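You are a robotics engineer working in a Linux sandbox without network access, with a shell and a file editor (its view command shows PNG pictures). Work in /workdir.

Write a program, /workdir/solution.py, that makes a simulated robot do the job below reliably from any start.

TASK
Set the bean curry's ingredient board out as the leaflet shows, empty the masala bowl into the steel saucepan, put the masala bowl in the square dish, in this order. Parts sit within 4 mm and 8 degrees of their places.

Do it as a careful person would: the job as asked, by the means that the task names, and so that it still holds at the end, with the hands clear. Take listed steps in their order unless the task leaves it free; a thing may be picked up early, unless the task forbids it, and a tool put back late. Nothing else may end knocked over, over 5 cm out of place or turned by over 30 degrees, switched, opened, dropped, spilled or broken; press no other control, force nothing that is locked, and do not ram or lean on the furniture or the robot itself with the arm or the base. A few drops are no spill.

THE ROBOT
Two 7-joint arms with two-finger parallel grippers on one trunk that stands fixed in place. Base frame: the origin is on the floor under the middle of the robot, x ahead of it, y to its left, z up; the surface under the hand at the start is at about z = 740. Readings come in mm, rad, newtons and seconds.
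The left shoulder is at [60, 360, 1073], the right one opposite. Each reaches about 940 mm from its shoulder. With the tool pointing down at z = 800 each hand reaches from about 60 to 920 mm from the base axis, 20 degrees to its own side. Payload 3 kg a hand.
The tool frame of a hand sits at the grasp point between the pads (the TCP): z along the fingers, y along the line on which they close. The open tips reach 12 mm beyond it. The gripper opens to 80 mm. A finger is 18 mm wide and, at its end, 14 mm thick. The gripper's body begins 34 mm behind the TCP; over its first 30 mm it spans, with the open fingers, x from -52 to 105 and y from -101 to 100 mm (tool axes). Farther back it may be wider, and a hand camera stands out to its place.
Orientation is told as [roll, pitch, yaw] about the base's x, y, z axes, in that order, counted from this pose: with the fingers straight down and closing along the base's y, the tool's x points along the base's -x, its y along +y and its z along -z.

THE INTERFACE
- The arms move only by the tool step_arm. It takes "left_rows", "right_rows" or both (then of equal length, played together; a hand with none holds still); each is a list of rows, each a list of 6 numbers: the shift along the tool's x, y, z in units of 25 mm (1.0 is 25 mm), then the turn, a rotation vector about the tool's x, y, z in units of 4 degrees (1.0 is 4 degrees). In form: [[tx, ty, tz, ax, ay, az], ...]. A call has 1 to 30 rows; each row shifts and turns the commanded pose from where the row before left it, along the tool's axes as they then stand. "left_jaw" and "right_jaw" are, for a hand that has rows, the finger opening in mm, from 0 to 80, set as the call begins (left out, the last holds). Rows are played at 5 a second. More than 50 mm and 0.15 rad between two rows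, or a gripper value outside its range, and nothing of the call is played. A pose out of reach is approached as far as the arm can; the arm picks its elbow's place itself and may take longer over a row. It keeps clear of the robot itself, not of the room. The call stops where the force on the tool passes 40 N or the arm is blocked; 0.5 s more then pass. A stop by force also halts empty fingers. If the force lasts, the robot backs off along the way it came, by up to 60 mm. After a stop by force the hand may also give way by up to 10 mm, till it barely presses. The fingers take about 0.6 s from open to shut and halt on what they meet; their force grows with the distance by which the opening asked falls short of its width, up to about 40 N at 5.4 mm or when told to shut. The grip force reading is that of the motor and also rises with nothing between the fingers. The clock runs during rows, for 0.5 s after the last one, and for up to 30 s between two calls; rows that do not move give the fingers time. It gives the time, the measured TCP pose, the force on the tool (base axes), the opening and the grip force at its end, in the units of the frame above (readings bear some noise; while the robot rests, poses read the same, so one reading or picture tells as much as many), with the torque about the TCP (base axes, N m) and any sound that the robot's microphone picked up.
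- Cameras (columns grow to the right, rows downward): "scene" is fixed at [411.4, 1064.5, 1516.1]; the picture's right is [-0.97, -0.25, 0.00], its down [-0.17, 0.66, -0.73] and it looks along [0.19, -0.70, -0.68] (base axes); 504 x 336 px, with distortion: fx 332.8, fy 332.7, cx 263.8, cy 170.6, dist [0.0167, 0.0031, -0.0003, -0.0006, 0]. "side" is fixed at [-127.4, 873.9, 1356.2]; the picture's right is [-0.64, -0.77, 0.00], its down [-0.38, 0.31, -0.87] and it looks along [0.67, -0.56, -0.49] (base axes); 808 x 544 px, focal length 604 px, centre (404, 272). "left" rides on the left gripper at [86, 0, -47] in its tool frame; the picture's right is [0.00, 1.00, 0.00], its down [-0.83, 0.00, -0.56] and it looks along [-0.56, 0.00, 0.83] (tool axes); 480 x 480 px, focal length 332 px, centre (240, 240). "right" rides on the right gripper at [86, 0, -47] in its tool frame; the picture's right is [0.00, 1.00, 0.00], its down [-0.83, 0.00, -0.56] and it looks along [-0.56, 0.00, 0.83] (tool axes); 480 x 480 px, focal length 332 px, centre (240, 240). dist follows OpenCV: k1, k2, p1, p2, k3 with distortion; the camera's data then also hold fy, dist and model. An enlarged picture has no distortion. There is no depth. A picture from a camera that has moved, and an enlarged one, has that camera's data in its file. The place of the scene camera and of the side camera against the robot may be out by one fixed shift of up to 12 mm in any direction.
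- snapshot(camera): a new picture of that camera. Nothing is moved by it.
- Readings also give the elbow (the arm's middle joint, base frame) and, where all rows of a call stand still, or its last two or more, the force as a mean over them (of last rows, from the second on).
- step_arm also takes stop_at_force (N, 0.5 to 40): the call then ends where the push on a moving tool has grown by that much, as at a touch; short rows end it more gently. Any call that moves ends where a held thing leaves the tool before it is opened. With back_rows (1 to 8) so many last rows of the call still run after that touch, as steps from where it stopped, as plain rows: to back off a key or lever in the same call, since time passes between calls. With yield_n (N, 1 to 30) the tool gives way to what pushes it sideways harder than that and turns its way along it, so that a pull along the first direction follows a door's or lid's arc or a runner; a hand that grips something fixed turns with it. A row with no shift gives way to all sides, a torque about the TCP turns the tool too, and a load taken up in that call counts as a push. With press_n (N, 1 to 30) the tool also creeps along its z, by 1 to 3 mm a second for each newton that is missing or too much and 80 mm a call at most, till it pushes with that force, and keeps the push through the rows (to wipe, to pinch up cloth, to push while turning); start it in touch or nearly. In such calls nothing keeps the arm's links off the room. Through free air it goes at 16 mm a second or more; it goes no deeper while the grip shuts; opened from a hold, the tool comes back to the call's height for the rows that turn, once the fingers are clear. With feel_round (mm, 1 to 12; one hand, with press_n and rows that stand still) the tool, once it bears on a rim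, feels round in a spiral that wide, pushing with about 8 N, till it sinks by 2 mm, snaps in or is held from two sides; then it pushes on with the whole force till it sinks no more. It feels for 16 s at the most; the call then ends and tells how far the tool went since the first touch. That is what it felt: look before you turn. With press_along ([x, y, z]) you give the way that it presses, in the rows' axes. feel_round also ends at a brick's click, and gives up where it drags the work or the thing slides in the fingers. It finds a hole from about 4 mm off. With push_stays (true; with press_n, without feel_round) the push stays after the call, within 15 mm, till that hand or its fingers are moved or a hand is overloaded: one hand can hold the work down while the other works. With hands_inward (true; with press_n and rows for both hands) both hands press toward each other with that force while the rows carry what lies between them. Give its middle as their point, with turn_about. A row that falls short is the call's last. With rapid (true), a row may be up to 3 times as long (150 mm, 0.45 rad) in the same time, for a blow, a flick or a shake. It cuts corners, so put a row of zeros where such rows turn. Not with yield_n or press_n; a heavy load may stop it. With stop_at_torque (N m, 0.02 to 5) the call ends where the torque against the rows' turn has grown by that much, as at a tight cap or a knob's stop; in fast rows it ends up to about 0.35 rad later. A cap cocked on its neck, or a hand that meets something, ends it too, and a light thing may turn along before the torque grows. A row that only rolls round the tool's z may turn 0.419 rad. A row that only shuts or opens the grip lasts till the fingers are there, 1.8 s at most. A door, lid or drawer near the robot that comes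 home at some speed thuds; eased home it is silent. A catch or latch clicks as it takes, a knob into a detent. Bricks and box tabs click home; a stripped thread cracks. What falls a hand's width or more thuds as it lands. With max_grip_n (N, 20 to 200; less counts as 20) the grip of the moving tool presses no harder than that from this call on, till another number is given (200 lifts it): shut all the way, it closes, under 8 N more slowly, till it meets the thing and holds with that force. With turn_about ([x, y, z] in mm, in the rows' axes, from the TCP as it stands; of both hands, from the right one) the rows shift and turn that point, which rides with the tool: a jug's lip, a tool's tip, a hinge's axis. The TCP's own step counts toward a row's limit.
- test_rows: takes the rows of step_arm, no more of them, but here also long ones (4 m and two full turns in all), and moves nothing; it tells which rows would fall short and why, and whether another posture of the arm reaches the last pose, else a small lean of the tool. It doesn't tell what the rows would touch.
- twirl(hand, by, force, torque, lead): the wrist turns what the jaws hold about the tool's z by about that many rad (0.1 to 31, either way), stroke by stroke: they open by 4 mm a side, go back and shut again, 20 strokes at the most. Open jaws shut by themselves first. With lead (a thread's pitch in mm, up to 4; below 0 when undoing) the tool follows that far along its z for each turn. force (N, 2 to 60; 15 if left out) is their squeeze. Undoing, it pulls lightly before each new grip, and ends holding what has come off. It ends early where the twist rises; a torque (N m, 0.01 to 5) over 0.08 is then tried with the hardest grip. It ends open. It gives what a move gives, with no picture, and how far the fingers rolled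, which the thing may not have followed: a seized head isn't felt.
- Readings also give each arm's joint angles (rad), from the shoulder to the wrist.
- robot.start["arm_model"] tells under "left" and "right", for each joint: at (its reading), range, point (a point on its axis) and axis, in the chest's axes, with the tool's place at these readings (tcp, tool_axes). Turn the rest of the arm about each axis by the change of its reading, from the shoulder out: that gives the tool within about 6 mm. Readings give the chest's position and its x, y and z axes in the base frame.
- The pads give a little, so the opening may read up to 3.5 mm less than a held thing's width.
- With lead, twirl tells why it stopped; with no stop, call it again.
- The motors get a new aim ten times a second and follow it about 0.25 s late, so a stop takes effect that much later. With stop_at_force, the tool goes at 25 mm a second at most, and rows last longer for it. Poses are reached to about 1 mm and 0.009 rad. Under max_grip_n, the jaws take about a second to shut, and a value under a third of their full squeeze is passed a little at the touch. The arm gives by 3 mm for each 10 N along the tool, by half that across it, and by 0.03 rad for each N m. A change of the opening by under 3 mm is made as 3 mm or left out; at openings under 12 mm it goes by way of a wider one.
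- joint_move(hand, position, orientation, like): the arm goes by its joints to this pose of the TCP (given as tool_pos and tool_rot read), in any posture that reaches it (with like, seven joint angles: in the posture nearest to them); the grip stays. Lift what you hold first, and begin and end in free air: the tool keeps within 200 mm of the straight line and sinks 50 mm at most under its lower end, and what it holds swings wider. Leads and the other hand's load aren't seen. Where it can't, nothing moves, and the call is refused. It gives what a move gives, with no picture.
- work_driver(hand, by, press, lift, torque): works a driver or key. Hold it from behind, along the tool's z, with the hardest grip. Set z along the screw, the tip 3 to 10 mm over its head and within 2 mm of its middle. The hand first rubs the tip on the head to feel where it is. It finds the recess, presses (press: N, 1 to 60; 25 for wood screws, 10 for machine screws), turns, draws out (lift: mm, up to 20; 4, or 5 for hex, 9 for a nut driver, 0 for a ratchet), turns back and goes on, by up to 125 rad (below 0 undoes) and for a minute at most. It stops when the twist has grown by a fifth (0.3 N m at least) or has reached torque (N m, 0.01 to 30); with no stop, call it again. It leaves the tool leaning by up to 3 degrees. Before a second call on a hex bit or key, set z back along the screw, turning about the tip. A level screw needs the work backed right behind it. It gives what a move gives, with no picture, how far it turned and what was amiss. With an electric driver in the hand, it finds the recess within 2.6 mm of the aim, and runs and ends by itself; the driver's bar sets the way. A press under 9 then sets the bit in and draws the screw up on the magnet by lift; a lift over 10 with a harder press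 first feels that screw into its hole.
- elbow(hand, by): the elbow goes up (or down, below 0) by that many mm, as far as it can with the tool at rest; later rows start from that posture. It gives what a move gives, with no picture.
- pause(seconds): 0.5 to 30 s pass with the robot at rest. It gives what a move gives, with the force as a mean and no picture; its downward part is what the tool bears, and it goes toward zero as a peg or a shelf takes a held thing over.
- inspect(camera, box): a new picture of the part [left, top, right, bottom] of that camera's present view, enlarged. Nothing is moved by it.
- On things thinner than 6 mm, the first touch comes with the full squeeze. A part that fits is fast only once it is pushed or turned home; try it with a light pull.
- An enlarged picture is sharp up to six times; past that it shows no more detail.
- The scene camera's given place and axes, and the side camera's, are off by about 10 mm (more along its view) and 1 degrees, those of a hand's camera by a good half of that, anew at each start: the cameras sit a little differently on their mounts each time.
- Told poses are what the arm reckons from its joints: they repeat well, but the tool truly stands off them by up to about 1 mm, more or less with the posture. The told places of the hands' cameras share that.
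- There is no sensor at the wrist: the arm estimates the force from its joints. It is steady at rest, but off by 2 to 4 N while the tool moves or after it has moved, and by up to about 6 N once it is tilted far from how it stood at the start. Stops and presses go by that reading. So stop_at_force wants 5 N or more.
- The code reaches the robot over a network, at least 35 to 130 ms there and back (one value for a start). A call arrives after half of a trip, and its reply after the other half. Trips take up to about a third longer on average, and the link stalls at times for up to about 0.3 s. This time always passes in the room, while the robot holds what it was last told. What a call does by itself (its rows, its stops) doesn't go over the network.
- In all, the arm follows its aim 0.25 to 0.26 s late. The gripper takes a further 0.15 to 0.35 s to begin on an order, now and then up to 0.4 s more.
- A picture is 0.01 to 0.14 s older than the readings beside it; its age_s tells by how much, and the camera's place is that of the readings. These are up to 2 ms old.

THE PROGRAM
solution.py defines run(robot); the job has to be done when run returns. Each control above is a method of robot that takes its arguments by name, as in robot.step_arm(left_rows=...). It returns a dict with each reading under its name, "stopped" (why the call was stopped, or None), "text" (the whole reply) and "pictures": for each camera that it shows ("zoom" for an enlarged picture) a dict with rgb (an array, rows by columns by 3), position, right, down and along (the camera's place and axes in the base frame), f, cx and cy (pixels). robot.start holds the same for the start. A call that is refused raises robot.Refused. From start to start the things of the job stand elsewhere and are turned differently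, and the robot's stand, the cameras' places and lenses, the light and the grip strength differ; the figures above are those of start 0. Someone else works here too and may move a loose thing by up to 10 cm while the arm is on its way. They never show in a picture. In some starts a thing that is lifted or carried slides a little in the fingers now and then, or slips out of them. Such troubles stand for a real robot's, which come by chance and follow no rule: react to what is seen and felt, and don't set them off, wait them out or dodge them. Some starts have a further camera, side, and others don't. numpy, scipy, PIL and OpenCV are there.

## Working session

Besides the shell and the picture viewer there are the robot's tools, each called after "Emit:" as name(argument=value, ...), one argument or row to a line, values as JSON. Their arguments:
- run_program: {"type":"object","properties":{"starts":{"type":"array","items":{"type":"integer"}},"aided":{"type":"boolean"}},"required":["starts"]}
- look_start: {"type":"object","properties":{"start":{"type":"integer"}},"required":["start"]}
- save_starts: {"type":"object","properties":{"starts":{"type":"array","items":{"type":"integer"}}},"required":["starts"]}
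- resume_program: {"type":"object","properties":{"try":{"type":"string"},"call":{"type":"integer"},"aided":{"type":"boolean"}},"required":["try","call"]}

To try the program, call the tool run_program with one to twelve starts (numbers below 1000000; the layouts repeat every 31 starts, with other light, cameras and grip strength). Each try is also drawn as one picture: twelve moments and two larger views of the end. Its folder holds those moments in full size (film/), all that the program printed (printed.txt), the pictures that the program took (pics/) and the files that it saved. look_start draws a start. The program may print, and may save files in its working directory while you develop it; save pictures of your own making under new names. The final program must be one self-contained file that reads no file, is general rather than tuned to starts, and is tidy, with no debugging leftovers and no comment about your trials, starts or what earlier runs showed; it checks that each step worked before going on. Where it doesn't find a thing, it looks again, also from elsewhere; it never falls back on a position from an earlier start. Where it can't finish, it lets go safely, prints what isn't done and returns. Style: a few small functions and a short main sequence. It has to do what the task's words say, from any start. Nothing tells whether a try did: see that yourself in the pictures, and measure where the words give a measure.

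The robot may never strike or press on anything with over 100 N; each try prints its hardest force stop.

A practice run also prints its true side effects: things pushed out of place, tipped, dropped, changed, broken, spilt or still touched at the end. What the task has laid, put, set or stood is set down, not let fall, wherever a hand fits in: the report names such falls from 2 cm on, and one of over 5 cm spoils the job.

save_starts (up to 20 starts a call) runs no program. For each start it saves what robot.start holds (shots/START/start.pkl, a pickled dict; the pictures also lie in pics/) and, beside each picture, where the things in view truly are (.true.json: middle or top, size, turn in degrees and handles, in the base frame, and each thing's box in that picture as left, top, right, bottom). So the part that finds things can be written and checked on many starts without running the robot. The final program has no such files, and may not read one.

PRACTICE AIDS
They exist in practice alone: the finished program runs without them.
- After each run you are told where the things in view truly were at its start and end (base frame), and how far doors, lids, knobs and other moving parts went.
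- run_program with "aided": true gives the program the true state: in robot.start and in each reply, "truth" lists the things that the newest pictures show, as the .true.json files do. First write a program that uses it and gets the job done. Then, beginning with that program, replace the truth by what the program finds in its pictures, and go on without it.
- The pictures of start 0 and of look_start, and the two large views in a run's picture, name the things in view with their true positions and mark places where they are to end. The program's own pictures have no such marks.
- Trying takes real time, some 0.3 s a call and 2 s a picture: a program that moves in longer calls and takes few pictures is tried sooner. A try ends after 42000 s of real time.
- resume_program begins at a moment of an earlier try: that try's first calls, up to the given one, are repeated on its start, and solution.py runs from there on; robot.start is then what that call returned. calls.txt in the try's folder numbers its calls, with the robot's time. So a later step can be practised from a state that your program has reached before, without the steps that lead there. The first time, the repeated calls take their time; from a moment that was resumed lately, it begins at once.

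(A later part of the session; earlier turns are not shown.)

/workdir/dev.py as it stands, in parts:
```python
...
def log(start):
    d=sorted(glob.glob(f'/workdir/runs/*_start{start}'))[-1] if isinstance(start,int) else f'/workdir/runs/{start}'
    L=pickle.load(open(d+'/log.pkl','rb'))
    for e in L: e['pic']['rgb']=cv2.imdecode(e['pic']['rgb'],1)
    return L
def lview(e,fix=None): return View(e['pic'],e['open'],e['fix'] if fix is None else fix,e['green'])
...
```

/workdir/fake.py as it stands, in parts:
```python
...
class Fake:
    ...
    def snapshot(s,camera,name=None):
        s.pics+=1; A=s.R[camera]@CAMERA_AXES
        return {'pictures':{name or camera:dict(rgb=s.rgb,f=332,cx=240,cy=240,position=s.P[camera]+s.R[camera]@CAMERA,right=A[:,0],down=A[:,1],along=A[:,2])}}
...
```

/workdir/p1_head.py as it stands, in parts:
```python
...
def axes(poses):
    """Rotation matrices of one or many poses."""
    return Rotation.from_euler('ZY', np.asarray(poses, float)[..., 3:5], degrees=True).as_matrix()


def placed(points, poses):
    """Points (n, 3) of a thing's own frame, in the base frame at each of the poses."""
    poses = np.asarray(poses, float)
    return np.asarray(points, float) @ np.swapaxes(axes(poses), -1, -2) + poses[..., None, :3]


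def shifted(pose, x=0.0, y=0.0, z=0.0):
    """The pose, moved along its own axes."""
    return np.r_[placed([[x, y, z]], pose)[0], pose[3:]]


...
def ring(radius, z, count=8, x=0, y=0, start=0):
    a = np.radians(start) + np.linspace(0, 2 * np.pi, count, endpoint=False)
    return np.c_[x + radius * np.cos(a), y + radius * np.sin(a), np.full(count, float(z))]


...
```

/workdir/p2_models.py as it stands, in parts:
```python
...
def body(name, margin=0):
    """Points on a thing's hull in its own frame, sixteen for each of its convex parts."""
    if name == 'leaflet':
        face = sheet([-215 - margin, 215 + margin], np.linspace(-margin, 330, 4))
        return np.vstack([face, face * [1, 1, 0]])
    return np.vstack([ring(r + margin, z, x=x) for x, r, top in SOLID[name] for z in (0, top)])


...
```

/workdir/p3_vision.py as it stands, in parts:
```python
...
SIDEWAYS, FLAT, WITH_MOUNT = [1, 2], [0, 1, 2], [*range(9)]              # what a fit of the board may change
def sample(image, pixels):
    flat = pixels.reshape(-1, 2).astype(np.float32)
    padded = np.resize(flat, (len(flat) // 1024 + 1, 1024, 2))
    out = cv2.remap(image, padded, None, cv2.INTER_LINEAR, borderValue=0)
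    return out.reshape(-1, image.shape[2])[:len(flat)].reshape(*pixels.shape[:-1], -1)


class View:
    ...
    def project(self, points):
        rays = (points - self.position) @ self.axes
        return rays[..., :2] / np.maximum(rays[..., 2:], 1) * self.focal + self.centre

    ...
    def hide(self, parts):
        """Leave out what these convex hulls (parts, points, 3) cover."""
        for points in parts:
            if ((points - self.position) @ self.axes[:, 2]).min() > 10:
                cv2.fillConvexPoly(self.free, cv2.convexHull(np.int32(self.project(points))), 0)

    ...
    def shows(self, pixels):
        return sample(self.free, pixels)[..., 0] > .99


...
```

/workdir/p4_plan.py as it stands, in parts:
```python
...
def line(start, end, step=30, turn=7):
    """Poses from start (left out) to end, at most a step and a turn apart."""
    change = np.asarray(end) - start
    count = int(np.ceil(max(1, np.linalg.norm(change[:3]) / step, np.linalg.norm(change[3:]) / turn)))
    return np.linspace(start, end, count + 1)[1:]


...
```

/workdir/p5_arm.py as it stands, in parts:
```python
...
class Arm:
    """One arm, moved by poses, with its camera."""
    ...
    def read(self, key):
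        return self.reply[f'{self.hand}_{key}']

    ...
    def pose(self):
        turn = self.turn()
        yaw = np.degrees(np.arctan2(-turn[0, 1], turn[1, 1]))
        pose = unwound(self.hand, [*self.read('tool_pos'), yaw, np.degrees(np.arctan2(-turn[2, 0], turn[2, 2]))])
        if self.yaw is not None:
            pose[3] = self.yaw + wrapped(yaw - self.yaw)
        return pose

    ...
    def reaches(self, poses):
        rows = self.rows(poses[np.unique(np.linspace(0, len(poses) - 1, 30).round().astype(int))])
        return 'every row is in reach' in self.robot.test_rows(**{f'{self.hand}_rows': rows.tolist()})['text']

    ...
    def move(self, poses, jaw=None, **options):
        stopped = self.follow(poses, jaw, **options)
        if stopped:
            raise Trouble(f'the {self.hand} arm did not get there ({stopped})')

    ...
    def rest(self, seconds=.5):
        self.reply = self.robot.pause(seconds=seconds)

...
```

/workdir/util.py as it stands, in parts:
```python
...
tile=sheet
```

```bash
cd /workdir && cat dev.py && ls runs | tail -5 && ls runs/* | tail -30 && cat ev.sh n.sh
```

```text
from util import *
for _f in ('p1_head','p2_models','p3_vision','p4_plan','p5_arm','p6_task'): exec(open(f'/workdir/{_f}.py').read())
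np.set_printoptions(suppress=True,precision=2,linewidth=170)
OLD={'butter beans':'butter','baked beans':'baked'}
def view(e): return View(e['pic'],e['open'],e['fix'])
def true(e,n):
    p=e['W'].get(OLD.get(n,n))
    if p is None: return None
    p=np.r_[p,0]
    if n=='jug': p=shifted(p,-2.2)
    if e['tag'].split()[0] not in('lift','hover'): p[2]=740 if p[2]<745 else 751
    return p
def entries(n,*tags):
    for e in data(OLD.get(n,n),*tags):
        p=true(e,n); t=e['tag'].split()[0]
        if p is None or (e['tilt'][OLD.get(n,n)] or 0)>(10 if n=='pan' else 4): continue
        if t in('at','shut','lift','hover') and np.linalg.norm(np.array(e['r'][e['cam']+'_tool_pos'])-p[:3])>125: continue
        if t in('shut','lift','hover') and e['r'][e['cam']+'_grip_force']<5: continue
        if t in ('look','pre','after') and not (abs(proj(e['pic'],p[:3])-240)<170).all(): continue
        yield e
import glob
def log(start):
    d=sorted(glob.glob(f'/workdir/runs/*_start{start}'))[-1] if isinstance(start,int) else f'/workdir/runs/{start}'
    L=pickle.load(open(d+'/log.pkl','rb'))
    for e in L: e['pic']['rgb']=cv2.imdecode(e['pic']['rgb'],1)
    return L
def lview(e,fix=None): return View(e['pic'],e['open'],e['fix'] if fix is None else fix,e['green'])
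def draw(e,items=(),k=1,fix=None):
    v=lview(e,fix); im=cv2.resize(e['pic']['rgb'],None,fx=k,fy=k,interpolation=cv2.INTER_CUBIC)
    for n,p,c in items:
        E=EDGES['board'] if n=='board' else outline(n,np.array(p,float),v)
        for u in (v.trace(E,np.array(p,float))[0] if len(E) else ()): cv2.circle(im,tuple(np.int32((u+.5)*k)),1,c,-1)
    return im
def survey_views(L):
    fix={e['hand']:e['fix'] for e in L}
    return [lview(e,fix[e['hand']]) for e in L[:8]]
020_start110
020_start113
020_start121
020_start93
020_start98

runs/020_start121:
calls.txt
film
film.png
log.pkl
notes.txt
pics
printed.txt
solution.py

runs/020_start93:
calls.txt
film
film.png
log.pkl
notes.txt
pics
printed.txt
solution.py

runs/020_start98:
calls.txt
film
film.png
log.pkl
notes.txt
pics
printed.txt
solution.py
#!/bin/bash
# ev.sh RUN : troubles and worst end errors of each start
for d in /workdir/runs/$1_*; do echo "== ${d##*start}"; grep -E "^[0-9.]+ (follow|reaches)|FORCE|feel_round" $d/notes.txt | sed -E 's/ +/ /g; s/\[ /[/g; s/ \]/]/g; s/hand out of reach, approached as far as the arm can//; s/; the commanded pose is now the measured one//' | cut -c1-${2:-210} | head -5
grep END $d/notes.txt | python3 -c "
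import sys,re,numpy as np
for l in sys.stdin:
    v={n:eval(a) for n,a in re.findall(r'(\w+) ?(\[[^\]]*,[^\]]*\])',l)}; print('END',{n:a for n,a in v.items() if np.hypot(*a[:2])>2.2 or abs(a[3])>3 or n=='spoon'}, l[l.index('bowl'):].strip())"; done
#!/bin/bash
# n.sh START FROM_REGEX COUNT
d=$(ls -d /workdir/runs/*_start$1 | tail -1); grep -m1 -A${3:-20} -E "$2" $d/notes.txt | sed -E 's/ +/ /g; s/\[ /[/g; s/ \]/]/g' | cut -c1-${4:-150}
```

```bash
cd /workdir && cat > t1.py <<'E'
from dev import *
ims=[]
for s in (108,93,113,98,101,110):
    L=log(s)
    P=[e for e in L if e['tag']=='masala_left']
    print(s,len(P),[e['pose'] for e in P])
    for e in P[-1:]:
        ims.append(e['pic']['rgb'])
    # bowl before
    Q=[e for e in L if e['tag']=='look_at' and 'bowl' in e['world']]
tile(ims,'a',3)
E
python3 t1.py; grep -n "def tile" -A12 util.py; cat runs/020_start93/printed.txt | head -40
```

```text
108 1 [array([ 764.2 , -257.4 ,  945.5 ,  134.13,  104.77])]
93 1 [array([ 683.2 , -216.2 ,  945.4 ,  139.34,  104.71])]
113 1 [array([ 745.6 , -349.4 ,  945.1 ,  127.04,  105.17])]
98 1 [array([ 780.5 , -316.4 ,  944.6 ,  129.38,  105.17])]
101 1 [array([ 851.9 , -441.9 ,  944.7 ,  119.9 ,  104.83])]
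110 1 [array([ 788.1 , -365.2 ,  944.7 ,  125.38,  105.  ])]
Done.Traceback (most recent call last):
  File "/workdir/t1.py", line 11, in <module>
    tile(ims,'a',3)
    ~~~~^^^^^^^^^^^
  File "/workdir/util.py", line 8, in sheet
    while len(ims)%cols: ims.append(ims[0]*0)
          ~~~~~~~~^~~~~
TypeError: unsupported operand type(s) for %: 'int' and 'str'
```

```bash
cd /workdir && sed -n 1,15p util.py; sed -i "s/tile(ims,'a',3)/tile(ims,3,'a')/" t1.py; python3 t1.py >/dev/null
```

```text
import pickle,cv2,numpy as np,json
def load(run,name='log.pkl'):
    import glob
    d=glob.glob(f'/workdir/runs/{int(run):03d}_*')[0]
    return pickle.load(open(d+'/'+name,'rb'))
def sheet(ims,cols,name,size=None):
    ims=[cv2.resize(i,size,interpolation=cv2.INTER_AREA) if size else i for i in ims]
    while len(ims)%cols: ims.append(ims[0]*0)
    cv2.imwrite('/workdir/v/'+name+'.png',np.vstack([np.hstack(ims[i:i+cols]) for i in range(0,len(ims),cols)])[:,:,::-1])
def proj(pic,P):
    d=np.atleast_2d(P)-pic['position']; z=d@pic['along']
    return np.c_[pic['cx']+pic['f']*(d@pic['right'])/z,pic['cy']+pic['f']*(d@pic['down'])/z]
def rect(pic,c,yaw,z,w,h,s):
    X,Y=np.meshgrid(np.arange(-w,w,s),np.arange(h,-h,-s))
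    a=np.radians(yaw)
```

View /workdir/v/a.png

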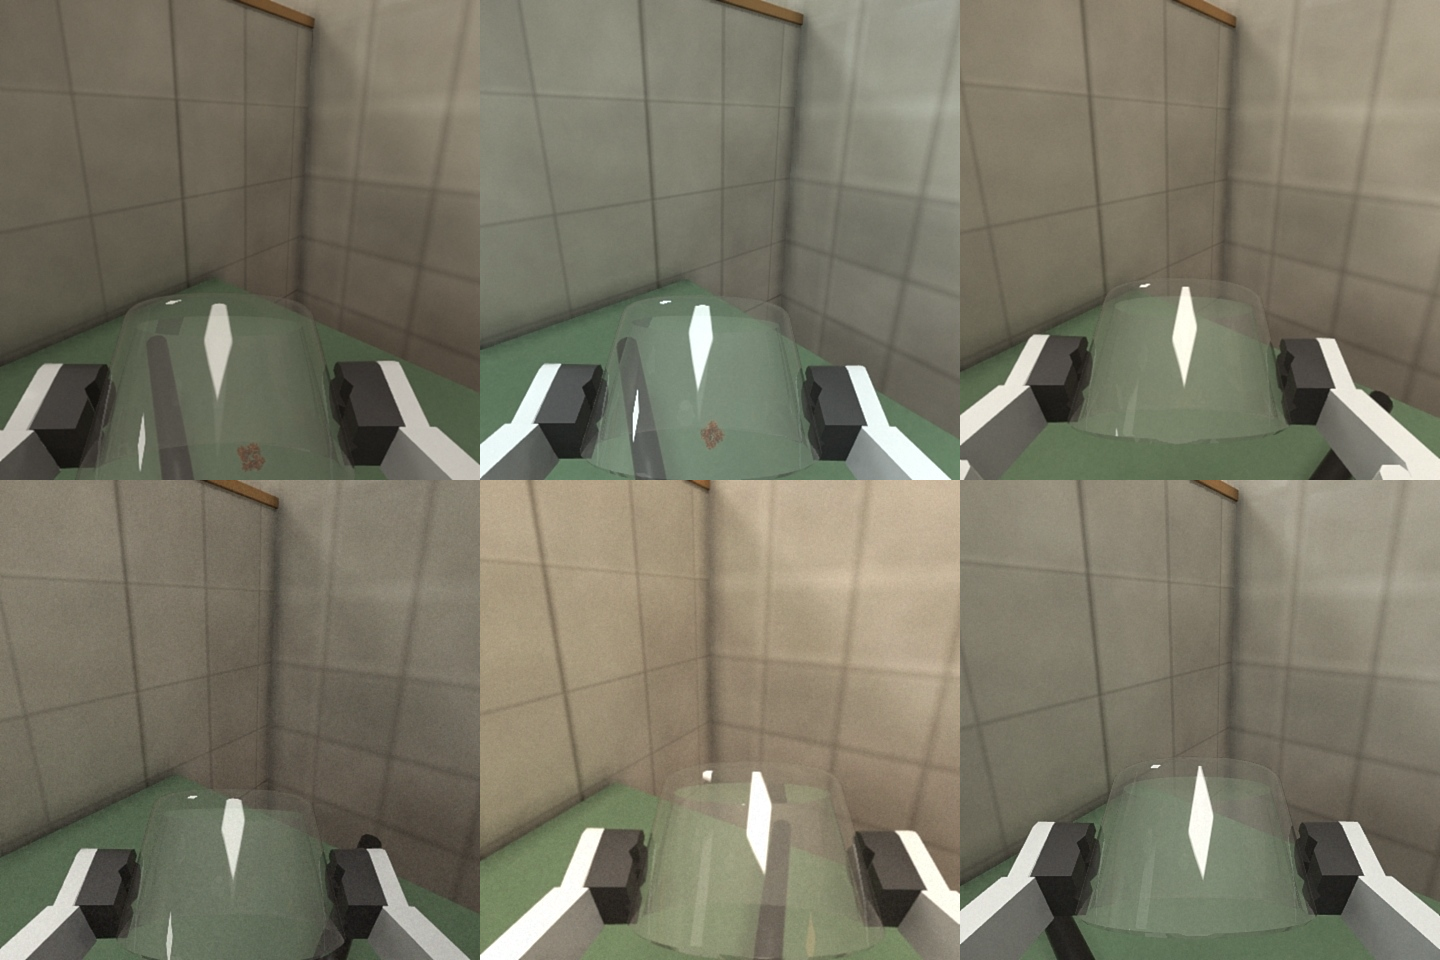

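```bash
cd /workdir && grep -n "masala_left" runs/020_start93/notes.txt runs/019_start108/notes.txt; tail -22 runs/020_start93/calls.txt | cut -c1-170; echo; tail -22 runs/019_start108/calls.txt | cut -c1-170; cat x_test.py | head -30
```

```text
runs/020_start93/notes.txt:99:548.8 masala_left 72 False
runs/019_start108/notes.txt:102:583.4 masala_left 73 False
382 548.9 s snapshot
383 554.5 s step_arm
384 554.6 s test_rows
385 558.3 s step_arm
386 559.4 s pause
387 559.5 s snapshot
388 561.8 s step_arm
389 563.8 s step_arm
390 565.4 s step_arm
391 566.8 s step_arm
392 566.9 s test_rows
393 573.5 s step_arm
394 575.5 s step_arm
395 581.5 s joint_move
396 581.7 s test_rows
397 588.3 s step_arm
398 589.5 s step_arm
399 590.5 s pause
400 590.6 s snapshot
401 590.8 s test_rows
402 597.4 s step_arm
403 598.6 s step_arm

390 571.5 s pause
391 571.6 s snapshot
392 578.3 s step_arm
393 579.6 s step_arm
394 582.4 s step_arm
395 583.4 s pause
396 583.5 s snapshot
397 588.8 s step_arm
398 588.9 s test_rows
399 592.6 s step_arm
400 593.7 s pause
401 593.7 s snapshot
402 595.8 s step_arm
403 597.8 s step_arm
404 599.3 s step_arm
405 600.7 s step_arm
406 600.8 s test_rows
407 604.5 s step_arm
408 605.6 s pause
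409 605.6 s snapshot
410 605.7 s test_rows
411 612.3 s step_arm
def run(robot):
    import time
    arm = Arm(robot, 'right'); p = arm.pose(); print(p)
    for goal in ([775.5, -225.8, 915, 126.6, -35], [400, -100, 915, -30, -35]):
        poses = line(p, np.array(goal), 30, 7)[:30]
        places = np.vstack([arm.read('tool_pos'), poses[:, :3]])
        turns = np.concatenate([arm.turn()[None], axes(poses)]) * TOOL
        rows = np.c_[np.einsum('nij,ni->nj', turns[:-1], np.diff(places, axis=0)) / 25,
                     Rotation.from_matrix(np.swapaxes(turns[:-1], 1, 2) @ turns[1:]).as_rotvec(degrees=True) / 4]
        t = time.time(); r = robot.test_rows(right_rows=rows.tolist()); print(time.time() - t, {k: v for k, v in r.items() if k != 'pictures'})
```

```bash
cd /workdir && cat > x_shake.py <<'E'
def run(robot):
    arm = Arm(robot, 'right'); arm.yaw = 135; p = arm.pose(); print(p, arm.read('joint angles'))
    n = [0]
    def pic(tag):
        arm.rest(); r = robot.snapshot(camera='right')['pictures']['right']['rgb']
        cv2.imwrite(f'sh{n[0]}_{tag}.png', r[:, :, ::-1]); n[0] += 1
        print(tag, arm.pose(), arm.read('opening'), arm.read('grip_force'))
    pic('start')
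    arm.move(np.array([shifted(p, 12 * way, 0, 8 * way) for way in [1, -1] * 5 + [0]])); pic('same')
    arm.move(np.array([shifted(p, 0, 15 * way, 0) for way in [1, -1] * 5 + [0]])); pic('side')
    arm.move(np.array([shifted(p, 20 * way, 0, 12 * way) for way in [1, -1] * 5 + [0]])); pic('hard')
    for more in (10, 20, 30):
        q = p + [0, 0, more * 1.3, 0, more]
        print(arm.reaches(line(arm.pose(), q, turn=3)))
        arm.move(line(arm.pose(), q, turn=3)); pic(f'tilt{more}')
        print(arm.read('joint angles'))
E
cat p1_head.py p2_models.py p3_vision.py p4_plan.py p5_arm.py x_shake.py > solution.py
```

```text
(no output)
```

Emit:
resume_program(
  try="020_start93",
  call=382,
)

```text
start 93: the program ran to its end; ended at 570 s after 23 calls; force stops 0; side effects: cb spice is still touched; picture: runs/021_start93/film.png
truly, at the start (base frame, mm): ingredient board middle [568.0, 249.0, 749.0], turned -94.0 degrees; curry spoon middle [417.0, 578.0, 747.0], turned 94.0 degrees; oil cruet middle [758.0, 377.0, 797.0], turned -7.0 degrees; pepper grinder middle [775.0, 276.0, 795.0], turned -3.0 degrees; salt cellar middle [790.0, 546.0, 776.0], turned -102.0 degrees; tomato jug middle [797.0, 142.0, 778.0], turned -179.0 degrees; chickpea pot middle [508.0, 506.0, 765.0], turned -135.0 degrees; butter bean pot middle [542.0, 609.0, 765.0], turned -118.0 degrees; baked bean pot middle [648.0, 618.0, 765.0], turned -63.0 degrees; chilli dish middle [757.0, 471.0, 755.0], turned 178.0 degrees; masala bowl middle [654.0, -31.0, 757.0], turned 20.0 degrees; steel saucepan middle [733.0, -226.0, 795.0], turned -19.0 degrees; saucer top [477.0, -164.0, 744.0], turned -99.0 degrees; square dish middle [477.0, -164.0, 746.0],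 turned -99.0 degrees
truly, at the end (base frame, mm): ingredient board middle [568.0, 249.0, 749.0], turned -94.0 degrees; curry spoon middle [483.0, 255.0, 758.0], turned -94.0 degrees; oil cruet middle [662.0, 372.0, 808.0], turned -11.0 degrees; pepper grinder middle [655.0, 290.0, 806.0], turned -7.0 degrees; salt cellar middle [651.0, 212.0, 787.0], turned -76.0 degrees; tomato jug middle [643.0, 114.0, 789.0], turned -94.0 degrees; chickpea pot middle [574.0, 378.0, 776.0], turned -119.0 degrees; butter bean pot middle [568.0, 293.0, 776.0], turned -112.0 degrees; baked bean pot middle [562.0, 206.0, 776.0], turned -27.0 degrees; chilli dish middle [556.0, 121.0, 766.0], turned -7.0 degrees; masala bowl middle [686.0, -218.0, 997.0], turned -101.0 degrees; steel saucepan middle [733.0, -226.0, 795.0], turned -19.0 degrees; saucer top [477.0, -164.0, 744.0], turned -99.0 degrees; cork mat middle [680.0, -178.0, 744.0], turned -98.0 degrees; square dish middle [477.0, -164.0, 746.0], turned -99.0 degrees
[ 683.3        -216.1         945.4         139.39698426  104.71294002] [-1.501, -1.485, 1.845, 2.047, -0.993, 0.62, -0.525]
start [ 683.3        -216.1         945.4         139.39698426  104.71294002] 56.5 42.5
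same [ 683.7        -216.          945.2         139.39698426  104.71294002] 56.5 42.4
side [ 683.2        -216.2         945.2         139.39886289  104.71303985] 56.5 43.3
hard [ 682.5        -216.3         945.9         139.34156711  104.71303985] 56.5 42.7
True
tilt10 [ 683.4        -215.6         958.          139.35255928  114.79567327] 56.5 42.3
[-1.531, -1.487, 1.895, 1.998, -1.103, 0.827, -0.422]
True
tilt20 [ 683.6        -216.2         970.9         139.45230622  124.70953876] 56.5 42.3
[-1.58, -1.484, 1.951, 1.948, -1.201, 1.04, -0.353]
True
tilt30 [ 683.3        -216.          984.4         139.54146164  134.56441052] 56.5 42.4
[-1.648, -1.477, 2.009, 1.888, -1.283, 1.258, -0.305]
```

```bash
cd /workdir && cat > t1.py <<'E'
import sys,glob
from util import *
fs=sorted(glob.glob(f'runs/{sys.argv[1]}/sh*.png')); print(fs)
tile([cv2.imread(f)[240:,:,::-1] for f in fs],3,'a')
E
python3 t1.py '021_start93'
```

```text
['runs/021_start93/sh0_start.png', 'runs/021_start93/sh1_same.png', 'runs/021_start93/sh2_side.png', 'runs/021_start93/sh3_hard.png', 'runs/021_start93/sh4_tilt10.png', 'runs/021_start93/sh5_tilt20.png', 'runs/021_start93/sh6_tilt30.png']
```

View /workdir/v/a.png

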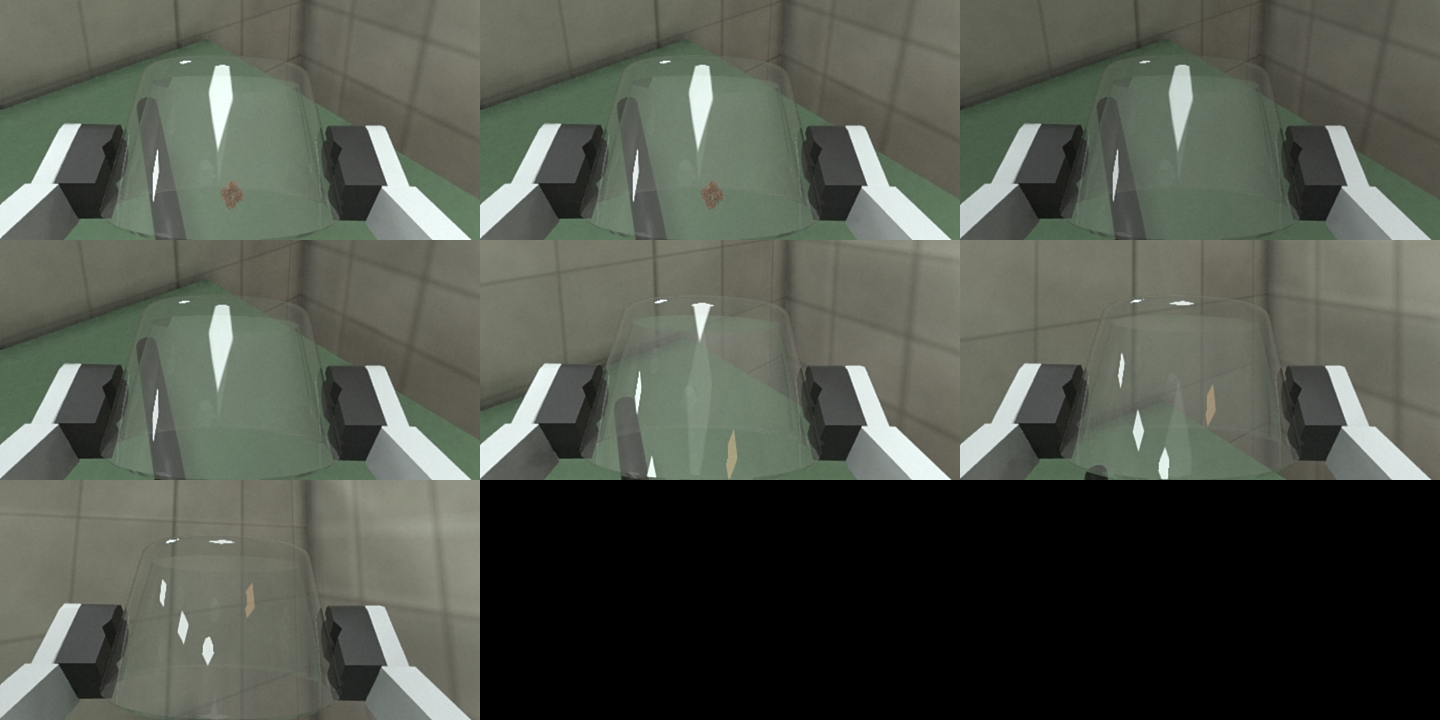

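Emit:
resume_program(
  try="019_start108",
  call=396,
)

```text
start 108: the program ran to its end; ended at 604 s after 23 calls; force stops 0; side effects: cb spice is still touched; picture: runs/022_start108/film.png
truly, at the start (base frame, mm): ingredient board middle [636.0, 60.0, 749.0], turned -90.0 degrees; curry spoon middle [612.0, 287.0, 747.0], turned 3.0 degrees; oil cruet middle [802.0, 290.0, 797.0], turned 92.0 degrees; pepper grinder middle [660.0, 501.0, 795.0], turned -81.0 degrees; salt cellar middle [833.0, 366.0, 776.0], turned -34.0 degrees; tomato jug middle [813.0, -18.0, 778.0], turned -105.0 degrees; chickpea pot middle [829.0, 176.0, 765.0], turned -38.0 degrees; butter bean pot middle [522.0, 363.0, 765.0], turned -9.0 degrees; baked bean pot middle [783.0, 473.0, 765.0], turned -82.0 degrees; chilli dish middle [633.0, 408.0, 755.0], turned -25.0 degrees; masala bowl middle [547.0, -235.0, 757.0], turned -122.0 degrees; steel saucepan middle [811.0, -276.0, 795.0], turned -27.0 degrees; saucer top [555.0, -351.0, 744.0], turned -90.0 degrees; cork mat middle [753.0, -246.0, 744.0], turned -89.0 degrees; square dish middle [555.0, -351.0, 746.0], turned -90.0 degrees
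truly, at the end (base frame, mm): ingredient board middle [636.0, 60.0, 749.0], turned -90.0 degrees; curry spoon middle [550.0, 60.0, 758.0], turned -90.0 degrees; oil cruet middle [721.0, 189.0, 808.0], turned 81.0 degrees; pepper grinder middle [720.0, 107.0, 806.0], turned -81.0 degrees; salt cellar middle [720.0, 30.0, 787.0], turned 15.0 degrees; tomato jug middle [720.0, -70.0, 789.0], turned -89.0 degrees; chickpea pot middle [632.0, 189.0, 776.0], turned 82.0 degrees; butter bean pot middle [632.0, 104.0, 776.0], turned 123.0 degrees; baked bean pot middle [632.0, 16.0, 776.0], turned -142.0 degrees; chilli dish middle [631.0, -69.0, 766.0], turned -15.0 degrees; masala bowl middle [766.0, -258.0, 993.0], turned -134.0 degrees; steel saucepan middle [811.0, -276.0, 795.0], turned -27.0 degrees; saucer top [555.0, -351.0, 744.0], turned -90.0 degrees; cork mat middle [753.0, -246.0, 744.0], turned -89.0 degrees; square dish middle [555.0, -351.0, 746.0], turned -90.0 degrees
[ 764.4        -257.4         945.7         134.13245865  104.8279193 ] [0.208, 0.806, 0.241, 1.77, -2.138, 1.707, -0.602]
start [ 764.4        -257.4         945.7         134.13245865  104.8279193 ] 57.5 23.1
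same [ 764.7        -257.5         945.3         134.13243535  104.77062359] 57.5 22.8
side [ 764.4        -257.1         946.1         134.13243535  104.77062359] 57.5 23.0
hard [ 763.3        -257.5         945.1         134.13257652  105.11439788] 57.5 23.1
True
tilt10 [ 764.9        -257.5         958.4         133.98707724  114.79706176] 57.5 22.6
[0.269, 0.857, 0.171, 1.733, -2.201, 1.836, -0.581]
True
tilt20 [ 764.         -257.3         972.2         133.9480343   124.70879972] 57.5 23.4
[0.318, 0.909, 0.101, 1.696, -2.264, 1.96, -0.574]
True
tilt30 [ 764.6        -258.1         984.7         134.32799552  134.96548097] 57.5 22.6
[0.34, 0.977, 0.045, 1.641, -2.346, 2.086, -0.572]
```

```bash
cd /workdir && python3 t1.py '022_start108'
```

```text
['runs/022_start108/sh0_start.png', 'runs/022_start108/sh1_same.png', 'runs/022_start108/sh2_side.png', 'runs/022_start108/sh3_hard.png', 'runs/022_start108/sh4_tilt10.png', 'runs/022_start108/sh5_tilt20.png', 'runs/022_start108/sh6_tilt30.png']
```

View /workdir/v/a.png

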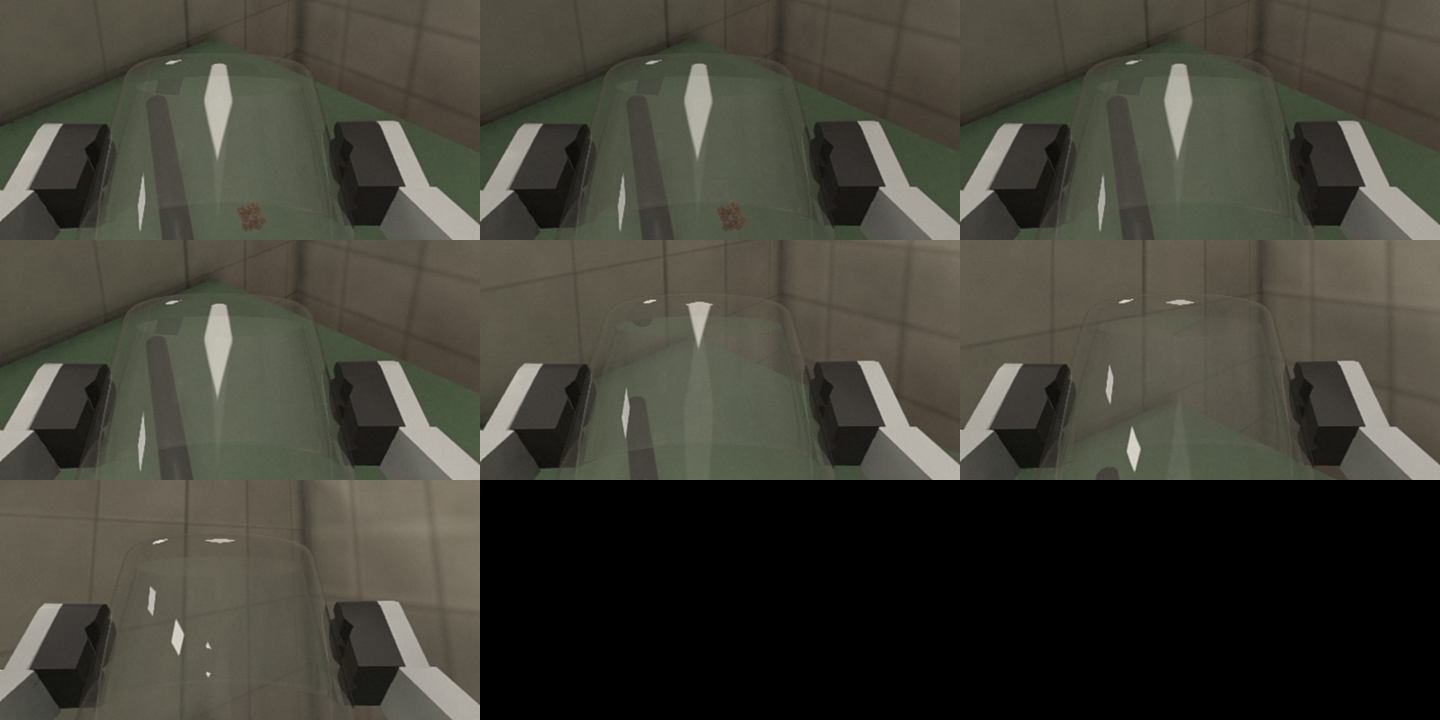

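```bash
cd /workdir
cat > t1.py <<'E'
from dev import *
for d in sorted(glob.glob('runs/019_*')+glob.glob('runs/020_*')+glob.glob('runs/017_*')):
    L=log(d[5:])
    for e in L:
        if e['tag']!='masala_left': continue
        v=lview(e); hold=e['hold']
        inside = np.vstack([ring(21 + z / 5, z, 90) for z in range(4, 40, 2)])
        px = v.project(placed((inside - hold[:3]) @ axes(np.r_[0, 0, 0, hold[3:]]), e['pose']))
        red, blue, bright = sample(v.tint, px)[v.shows(px)].T
        print(d[5:], len(red), [round(float(((red > t) & (bright < -.0)).mean()),4) for t in (.25,.29,.33,.37,.41)], np.sort(red)[-3:], bright[red.argmax()].round(2), blue[red.argmax()].round(2))
E
python3 t1.py
```

```text
017_start104 1347 [0.0, 0.0, 0.0, 0.0, 0.0] [0.23 0.23 0.24] -0.05 0.11
017_start105 1307 [0.0, 0.0, 0.0, 0.0, 0.0] [0.2 0.2 0.2] -0.07 0.08
017_start106 1319 [0.0, 0.0, 0.0, 0.0, 0.0] [0.17 0.17 0.17] -0.17 0.07
017_start119 1207 [0.0, 0.0, 0.0, 0.0, 0.0] [0.19 0.19 0.2 ] -0.44 0.15
017_start123 1350 [0.0, 0.0, 0.0, 0.0, 0.0] [0.24 0.24 0.25] -0.19 0.1
017_start96 1385 [0.0014, 0.0014, 0.0, 0.0, 0.0] [0.24 0.3  0.32] -0.02 0.08
017_start99 1439 [0.0, 0.0, 0.0, 0.0, 0.0] [0.24 0.24 0.24] 0.04 0.11
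019_start108 1142 [0.0, 0.0, 0.0, 0.0, 0.0] [0.21 0.22 0.23] -0.01 0.07
019_start109 1252 [0.0, 0.0, 0.0, 0.0, 0.0] [0.21 0.21 0.21] -0.1 0.08
019_start111 1233 [0.0, 0.0, 0.0, 0.0, 0.0] [0.23 0.23 0.23] -0.12 0.11
019_start112 1139 [0.0, 0.0, 0.0, 0.0, 0.0] [0.23 0.23 0.23] -0.07 0.12
019_start113 1390 [0.0, 0.0, 0.0, 0.0, 0.0] [0.22 0.22 0.22] 0.01 0.1
019_start114 1336 [0.0, 0.0, 0.0, 0.0, 0.0] [0.23 0.23 0.23] -0.11 0.11
019_start115 1502 [0.0, 0.0, 0.0, 0.0, 0.0] [0.22 0.22 0.22] -0.05 0.1
019_start116 1386 [0.0, 0.0, 0.0, 0.0, 0.0] [0.22 0.22 0.22] -0.05 0.12
019_start117 1216 [0.0, 0.0, 0.0, 0.0, 0.0] [0.2 0.2 0.2] 0.07 0.12
019_start118 1444 [0.0, 0.0, 0.0, 0.0, 0.0] [0.22 0.22 0.22] -0.08 0.11
019_start120 1349 [0.0, 0.0, 0.0, 0.0, 0.0] [0.23 0.23 0.23] -0.09 0.1
019_start122 1433 [0.0, 0.0, 0.0, 0.0, 0.0] [0.22 0.22 0.22] 0.09 0.11
020_start101 1291 [0.0, 0.0, 0.0, 0.0, 0.0] [0.22 0.23 0.23] 0.01 0.11
020_start110 1299 [0.0, 0.0, 0.0, 0.0, 0.0] [0.2  0.21 0.21] -0.14 0.1
020_start113 1392 [0.0, 0.0, 0.0, 0.0, 0.0] [0.21 0.21 0.21] -0.05 0.12
020_start121 1249 [0.0, 0.0, 0.0, 0.0, 0.0] [0.21 0.21 0.21] -0.05 0.1
020_start93 1293 [0.0008, 0.0008, 0.0, 0.0, 0.0] [0.3  0.32 0.34] 0.01 0.04
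020_start98 1336 [0.0, 0.0, 0.0, 0.0, 0.0] [0.2 0.2 0.2] -0.0 0.09
```

```bash
cd /workdir && cat > t1.py <<'E'
from dev import *
ims=[]
for d in ['019_start108','020_start93','017_start96','020_start113']:
    L=log(d)
    for e in L:
        if e['tag']!='masala_left': continue
        v=lview(e); hold=e['hold']; print(hold, e['fix'], e['open'])
        inside = np.vstack([ring(21 + z / 5, z, 90) for z in (4,35)])
        px = v.project(placed((inside - hold[:3]) @ axes(np.r_[0, 0, 0, hold[3:]]), e['pose']))
        im=e['pic']['rgb'].copy()
        for u in px: cv2.circle(im,tuple(np.int32(u)),1,(255,255,0),-1)
        ims.append(im[200:]); ims.append(np.uint8(np.clip(v.tint[200:,:,[0,0,0]]*500,0,255)*v.free[200:]))
tile(ims,2,'a')
E
python3 t1.py
```

```text
[ -0.01   0.03  26.3  150.18 -34.78] [4.71 5.15 9.4  0.87 0.14 0.32] 57.5
[ -0.24   0.2   27.1  -39.84 -35.29] [ 3.89 -0.05  1.37  0.23 -0.03 -0.24] 56.5
[  0.26  -0.67  26.7  110.23 -34.72] [-0.57  3.69 -4.5   0.69 -0.67  0.29] 56.9
[  0.1   -0.17  26.2  119.92 -35.07] [ 4.43  5.91 -4.9   0.26  0.11 -0.64] 57.0
```

View /workdir/v/a.png

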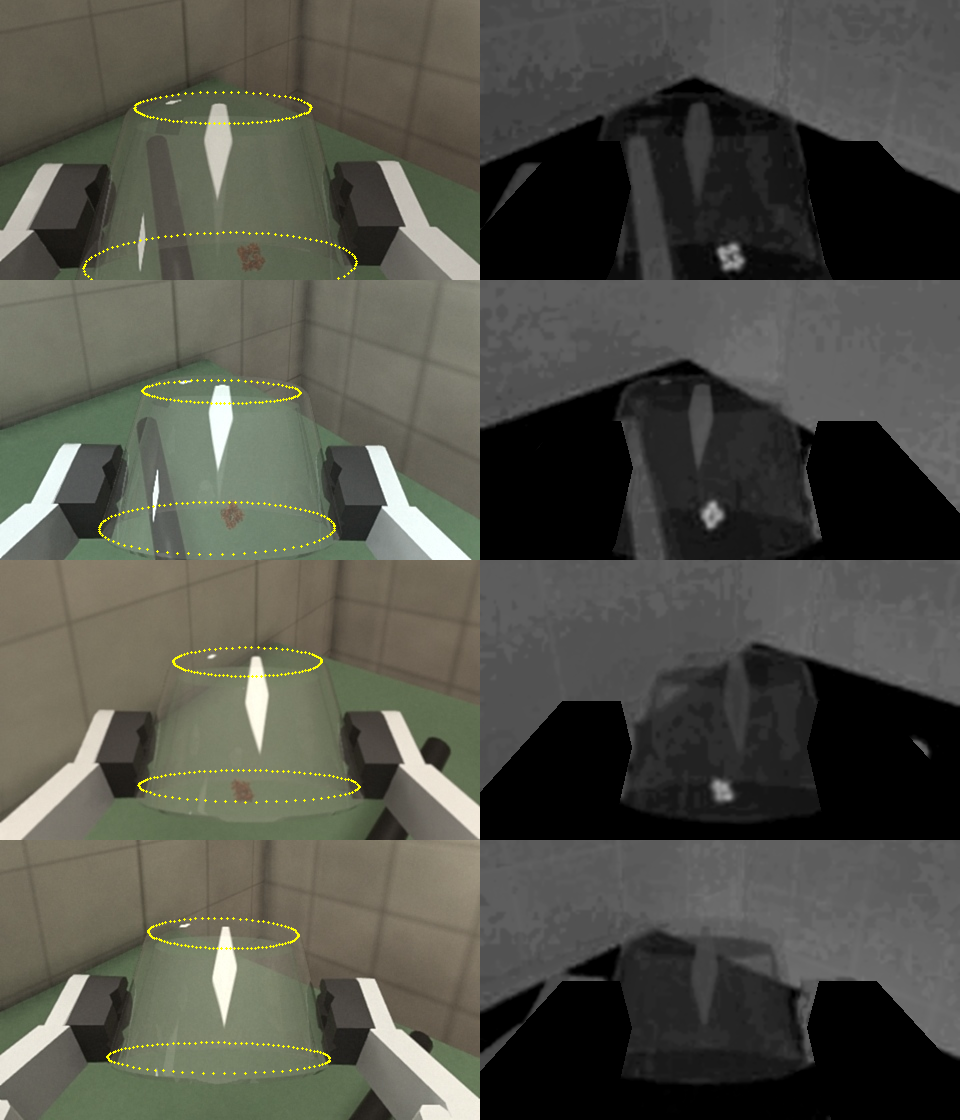

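```bash
cd /workdir && cat > t1.py <<'E'
from dev import *
for d in sorted(glob.glob('runs/019_*')+glob.glob('runs/020_*')+glob.glob('runs/017_*')+glob.glob('runs/015_*')+glob.glob('runs/018_*')):
    try: L=log(d[5:])
    except Exception: continue
    for e in L:
        if e['tag']!='masala_left': continue
        v=lview(e); hold=e['hold']; free=v.free.copy()
        v.hide(placed((body('bowl',2) - hold[:3]) @ axes(np.r_[0, 0, 0, hold[3:]]), e['pose'])[None])
        red, blue, bright = v.tint[(free>v.free)[...,0]].T
        print(d[5:], len(red), [round(float(((red > t) & (bright < .15)).mean()),4) for t in (.25,.28,.31,.34)], np.sort(red)[-1:], bright[red.argmax()].round(2), blue[red.argmax()].round(2))
E
python3 t1.py
```

```text
015_start100 37033 [0.0, 0.0, 0.0, 0.0] [0.22] -0.15 0.1
015_start102 32957 [0.0, 0.0, 0.0, 0.0] [0.25] 0.05 0.11
015_start103 37205 [0.0, 0.0, 0.0, 0.0] [0.25] -0.05 0.11
015_start94 40967 [0.0, 0.0, 0.0, 0.0] [0.19] -0.22 0.08
015_start95 28964 [0.009, 0.0, 0.0, 0.0] [0.27] -0.16 0.1
015_start97 33036 [0.0, 0.0, 0.0, 0.0] [0.25] -0.27 0.11
015_start99 31763 [0.0036, 0.0, 0.0, 0.0] [0.26] -0.13 0.11
017_start104 37400 [0.0, 0.0, 0.0, 0.0] [0.25] -0.12 0.1
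017_start105 36122 [0.0, 0.0, 0.0, 0.0] [0.22] -0.03 0.09
017_start106 38998 [0.0, 0.0, 0.0, 0.0] [0.18] -0.24 0.06
017_start119 37300 [0.0005, 0.0, 0.0, 0.0] [0.26] -0.15 0.12
017_start123 34762 [0.0007, 0.0, 0.0, 0.0] [0.26] -0.06 0.1
017_start96 34828 [0.0062, 0.0035, 0.0007, 0.0] [0.33] 0.0 0.08
017_start99 32031 [0.0008, 0.0, 0.0, 0.0] [0.25] -0.13 0.1
019_start108 46116 [0.0058, 0.0035, 0.0009, 0.0] [0.33] 0.02 0.01
019_start109 43591 [0.0001, 0.0, 0.0, 0.0] [0.25] 0.02 0.11
019_start111 35794 [0.0009, 0.0, 0.0, 0.0] [0.27] -0.09 0.1
019_start112 39435 [0.0, 0.0, 0.0, 0.0] [0.24] -0.15 0.09
019_start113 35777 [0.0, 0.0, 0.0, 0.0] [0.24] -0.15 0.11
019_start114 36235 [0.0004, 0.0, 0.0, 0.0] [0.25] -0.27 0.11
019_start115 28040 [0.0, 0.0, 0.0, 0.0] [0.24] -0.81 0.1
019_start116 32832 [0.0, 0.0, 0.0, 0.0] [0.24] -0.01 0.11
019_start117 41821 [0.0, 0.0, 0.0, 0.0] [0.23] -0.05 0.09
019_start118 32557 [0.0, 0.0, 0.0, 0.0] [0.23] -0.18 0.1
019_start120 33213 [0.0, 0.0, 0.0, 0.0] [0.24] -0.41 0.12
019_start122 32186 [0.0, 0.0, 0.0, 0.0] [0.25] -0.09 0.12
020_start101 41794 [0.0, 0.0, 0.0, 0.0] [0.25] 0.08 0.14
020_start110 40674 [0.0, 0.0, 0.0, 0.0] [0.22] -0.18 0.1
020_start113 35467 [0.0, 0.0, 0.0, 0.0] [0.23] -0.05 0.11
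020_start121 36978 [0.0, 0.0, 0.0, 0.0] [0.25] -0.14 0.1
020_start93 38688 [0.0074, 0.0056, 0.0026, 0.0006] [0.36] -0.0 0.07
020_start98 36145 [0.0, 0.0, 0.0, 0.0] [0.24] -0.29 0.08
```

```bash
cd /workdir && cat > t1.py <<'E'
from dev import *
for d in sorted(glob.glob('runs/019_*')+glob.glob('runs/020_*')+glob.glob('runs/017_*')+glob.glob('runs/015_*')+glob.glob('runs/018_*')):
    try: L=log(d[5:])
    except Exception: continue
    for i,e in enumerate(L):
        if e['tag']!='masala_left': continue
        out=[]
        for f in (e,L[i-1]):
            v=lview(f); hold=f['hold']; free=v.free.copy()
            v.hide(placed((body('bowl',2) - hold[:3]) @ axes(np.r_[0, 0, 0, hold[3:]]), f['pose'])[None])
            red, blue, bright = v.tint[(free>v.free)[...,0]].T
            out.append([round(float(((red-blue > t) & (bright < .2)).mean()),4) for t in (.18,.21,.24)])
        print(d[5:], *out)
E
python3 t1.py
```

```text
015_start100 [0.0, 0.0, 0.0] [0.193, 0.1706, 0.1319]
015_start102 [0.0, 0.0, 0.0] [0.1619, 0.1436, 0.1203]
015_start103 [0.0, 0.0, 0.0] [0.1558, 0.1332, 0.1088]
015_start94 [0.0, 0.0, 0.0] [0.2029, 0.1794, 0.1454]
015_start95 [0.0001, 0.0, 0.0] [0.156, 0.1351, 0.1066]
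015_start97 [0.0, 0.0, 0.0] [0.1846, 0.1547, 0.1262]
015_start99 [0.0, 0.0, 0.0] [0.1629, 0.1428, 0.1252]
017_start104 [0.0, 0.0, 0.0] [0.2932, 0.2562, 0.2168]
017_start105 [0.0, 0.0, 0.0] [0.2235, 0.1969, 0.1608]
017_start106 [0.0, 0.0, 0.0] [0.1893, 0.1522, 0.1156]
017_start119 [0.0, 0.0, 0.0] [0.2144, 0.1852, 0.1551]
017_start123 [0.0, 0.0, 0.0] [0.1992, 0.1779, 0.1516]
017_start96 [0.0067, 0.0042, 0.0014] [0.1198, 0.0798, 0.047]
017_start99 [0.0, 0.0, 0.0] [0.1408, 0.1249, 0.1062]
019_start108 [0.0081, 0.006, 0.0036] [0.2074, 0.1875, 0.1611]
019_start109 [0.0, 0.0, 0.0] [0.1864, 0.1664, 0.1463]
019_start111 [0.0, 0.0, 0.0] [0.174, 0.1521, 0.1232]
019_start112 [0.0, 0.0, 0.0] [0.2109, 0.189, 0.1617]
019_start113 [0.0, 0.0, 0.0] [0.1804, 0.1634, 0.1373]
019_start114 [0.0, 0.0, 0.0] [0.1902, 0.1698, 0.1454]
019_start115 [0.0, 0.0, 0.0] [0.2256, 0.1968, 0.1628]
019_start116 [0.0, 0.0, 0.0] [0.204, 0.1766, 0.1517]
019_start117 [0.0, 0.0, 0.0] [0.1825, 0.1617, 0.128]
019_start118 [0.0, 0.0, 0.0] [0.1867, 0.1617, 0.1199]
019_start120 [0.0, 0.0, 0.0] [0.2192, 0.1883, 0.1597]
019_start122 [0.0, 0.0, 0.0] [0.1731, 0.1579, 0.1398]
020_start101 [0.0, 0.0, 0.0] [0.2541, 0.2302, 0.2025]
020_start110 [0.0, 0.0, 0.0] [0.1822, 0.1546, 0.125]
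020_start113 [0.0, 0.0, 0.0] [0.1826, 0.1618, 0.1337]
020_start121 [0.0, 0.0, 0.0] [0.1895, 0.17, 0.1438]
020_start93 [0.0084, 0.0066, 0.0045] [0.1562, 0.1431, 0.1179]
020_start98 [0.0, 0.0, 0.0] [0.1831, 0.1647, 0.1424]
```

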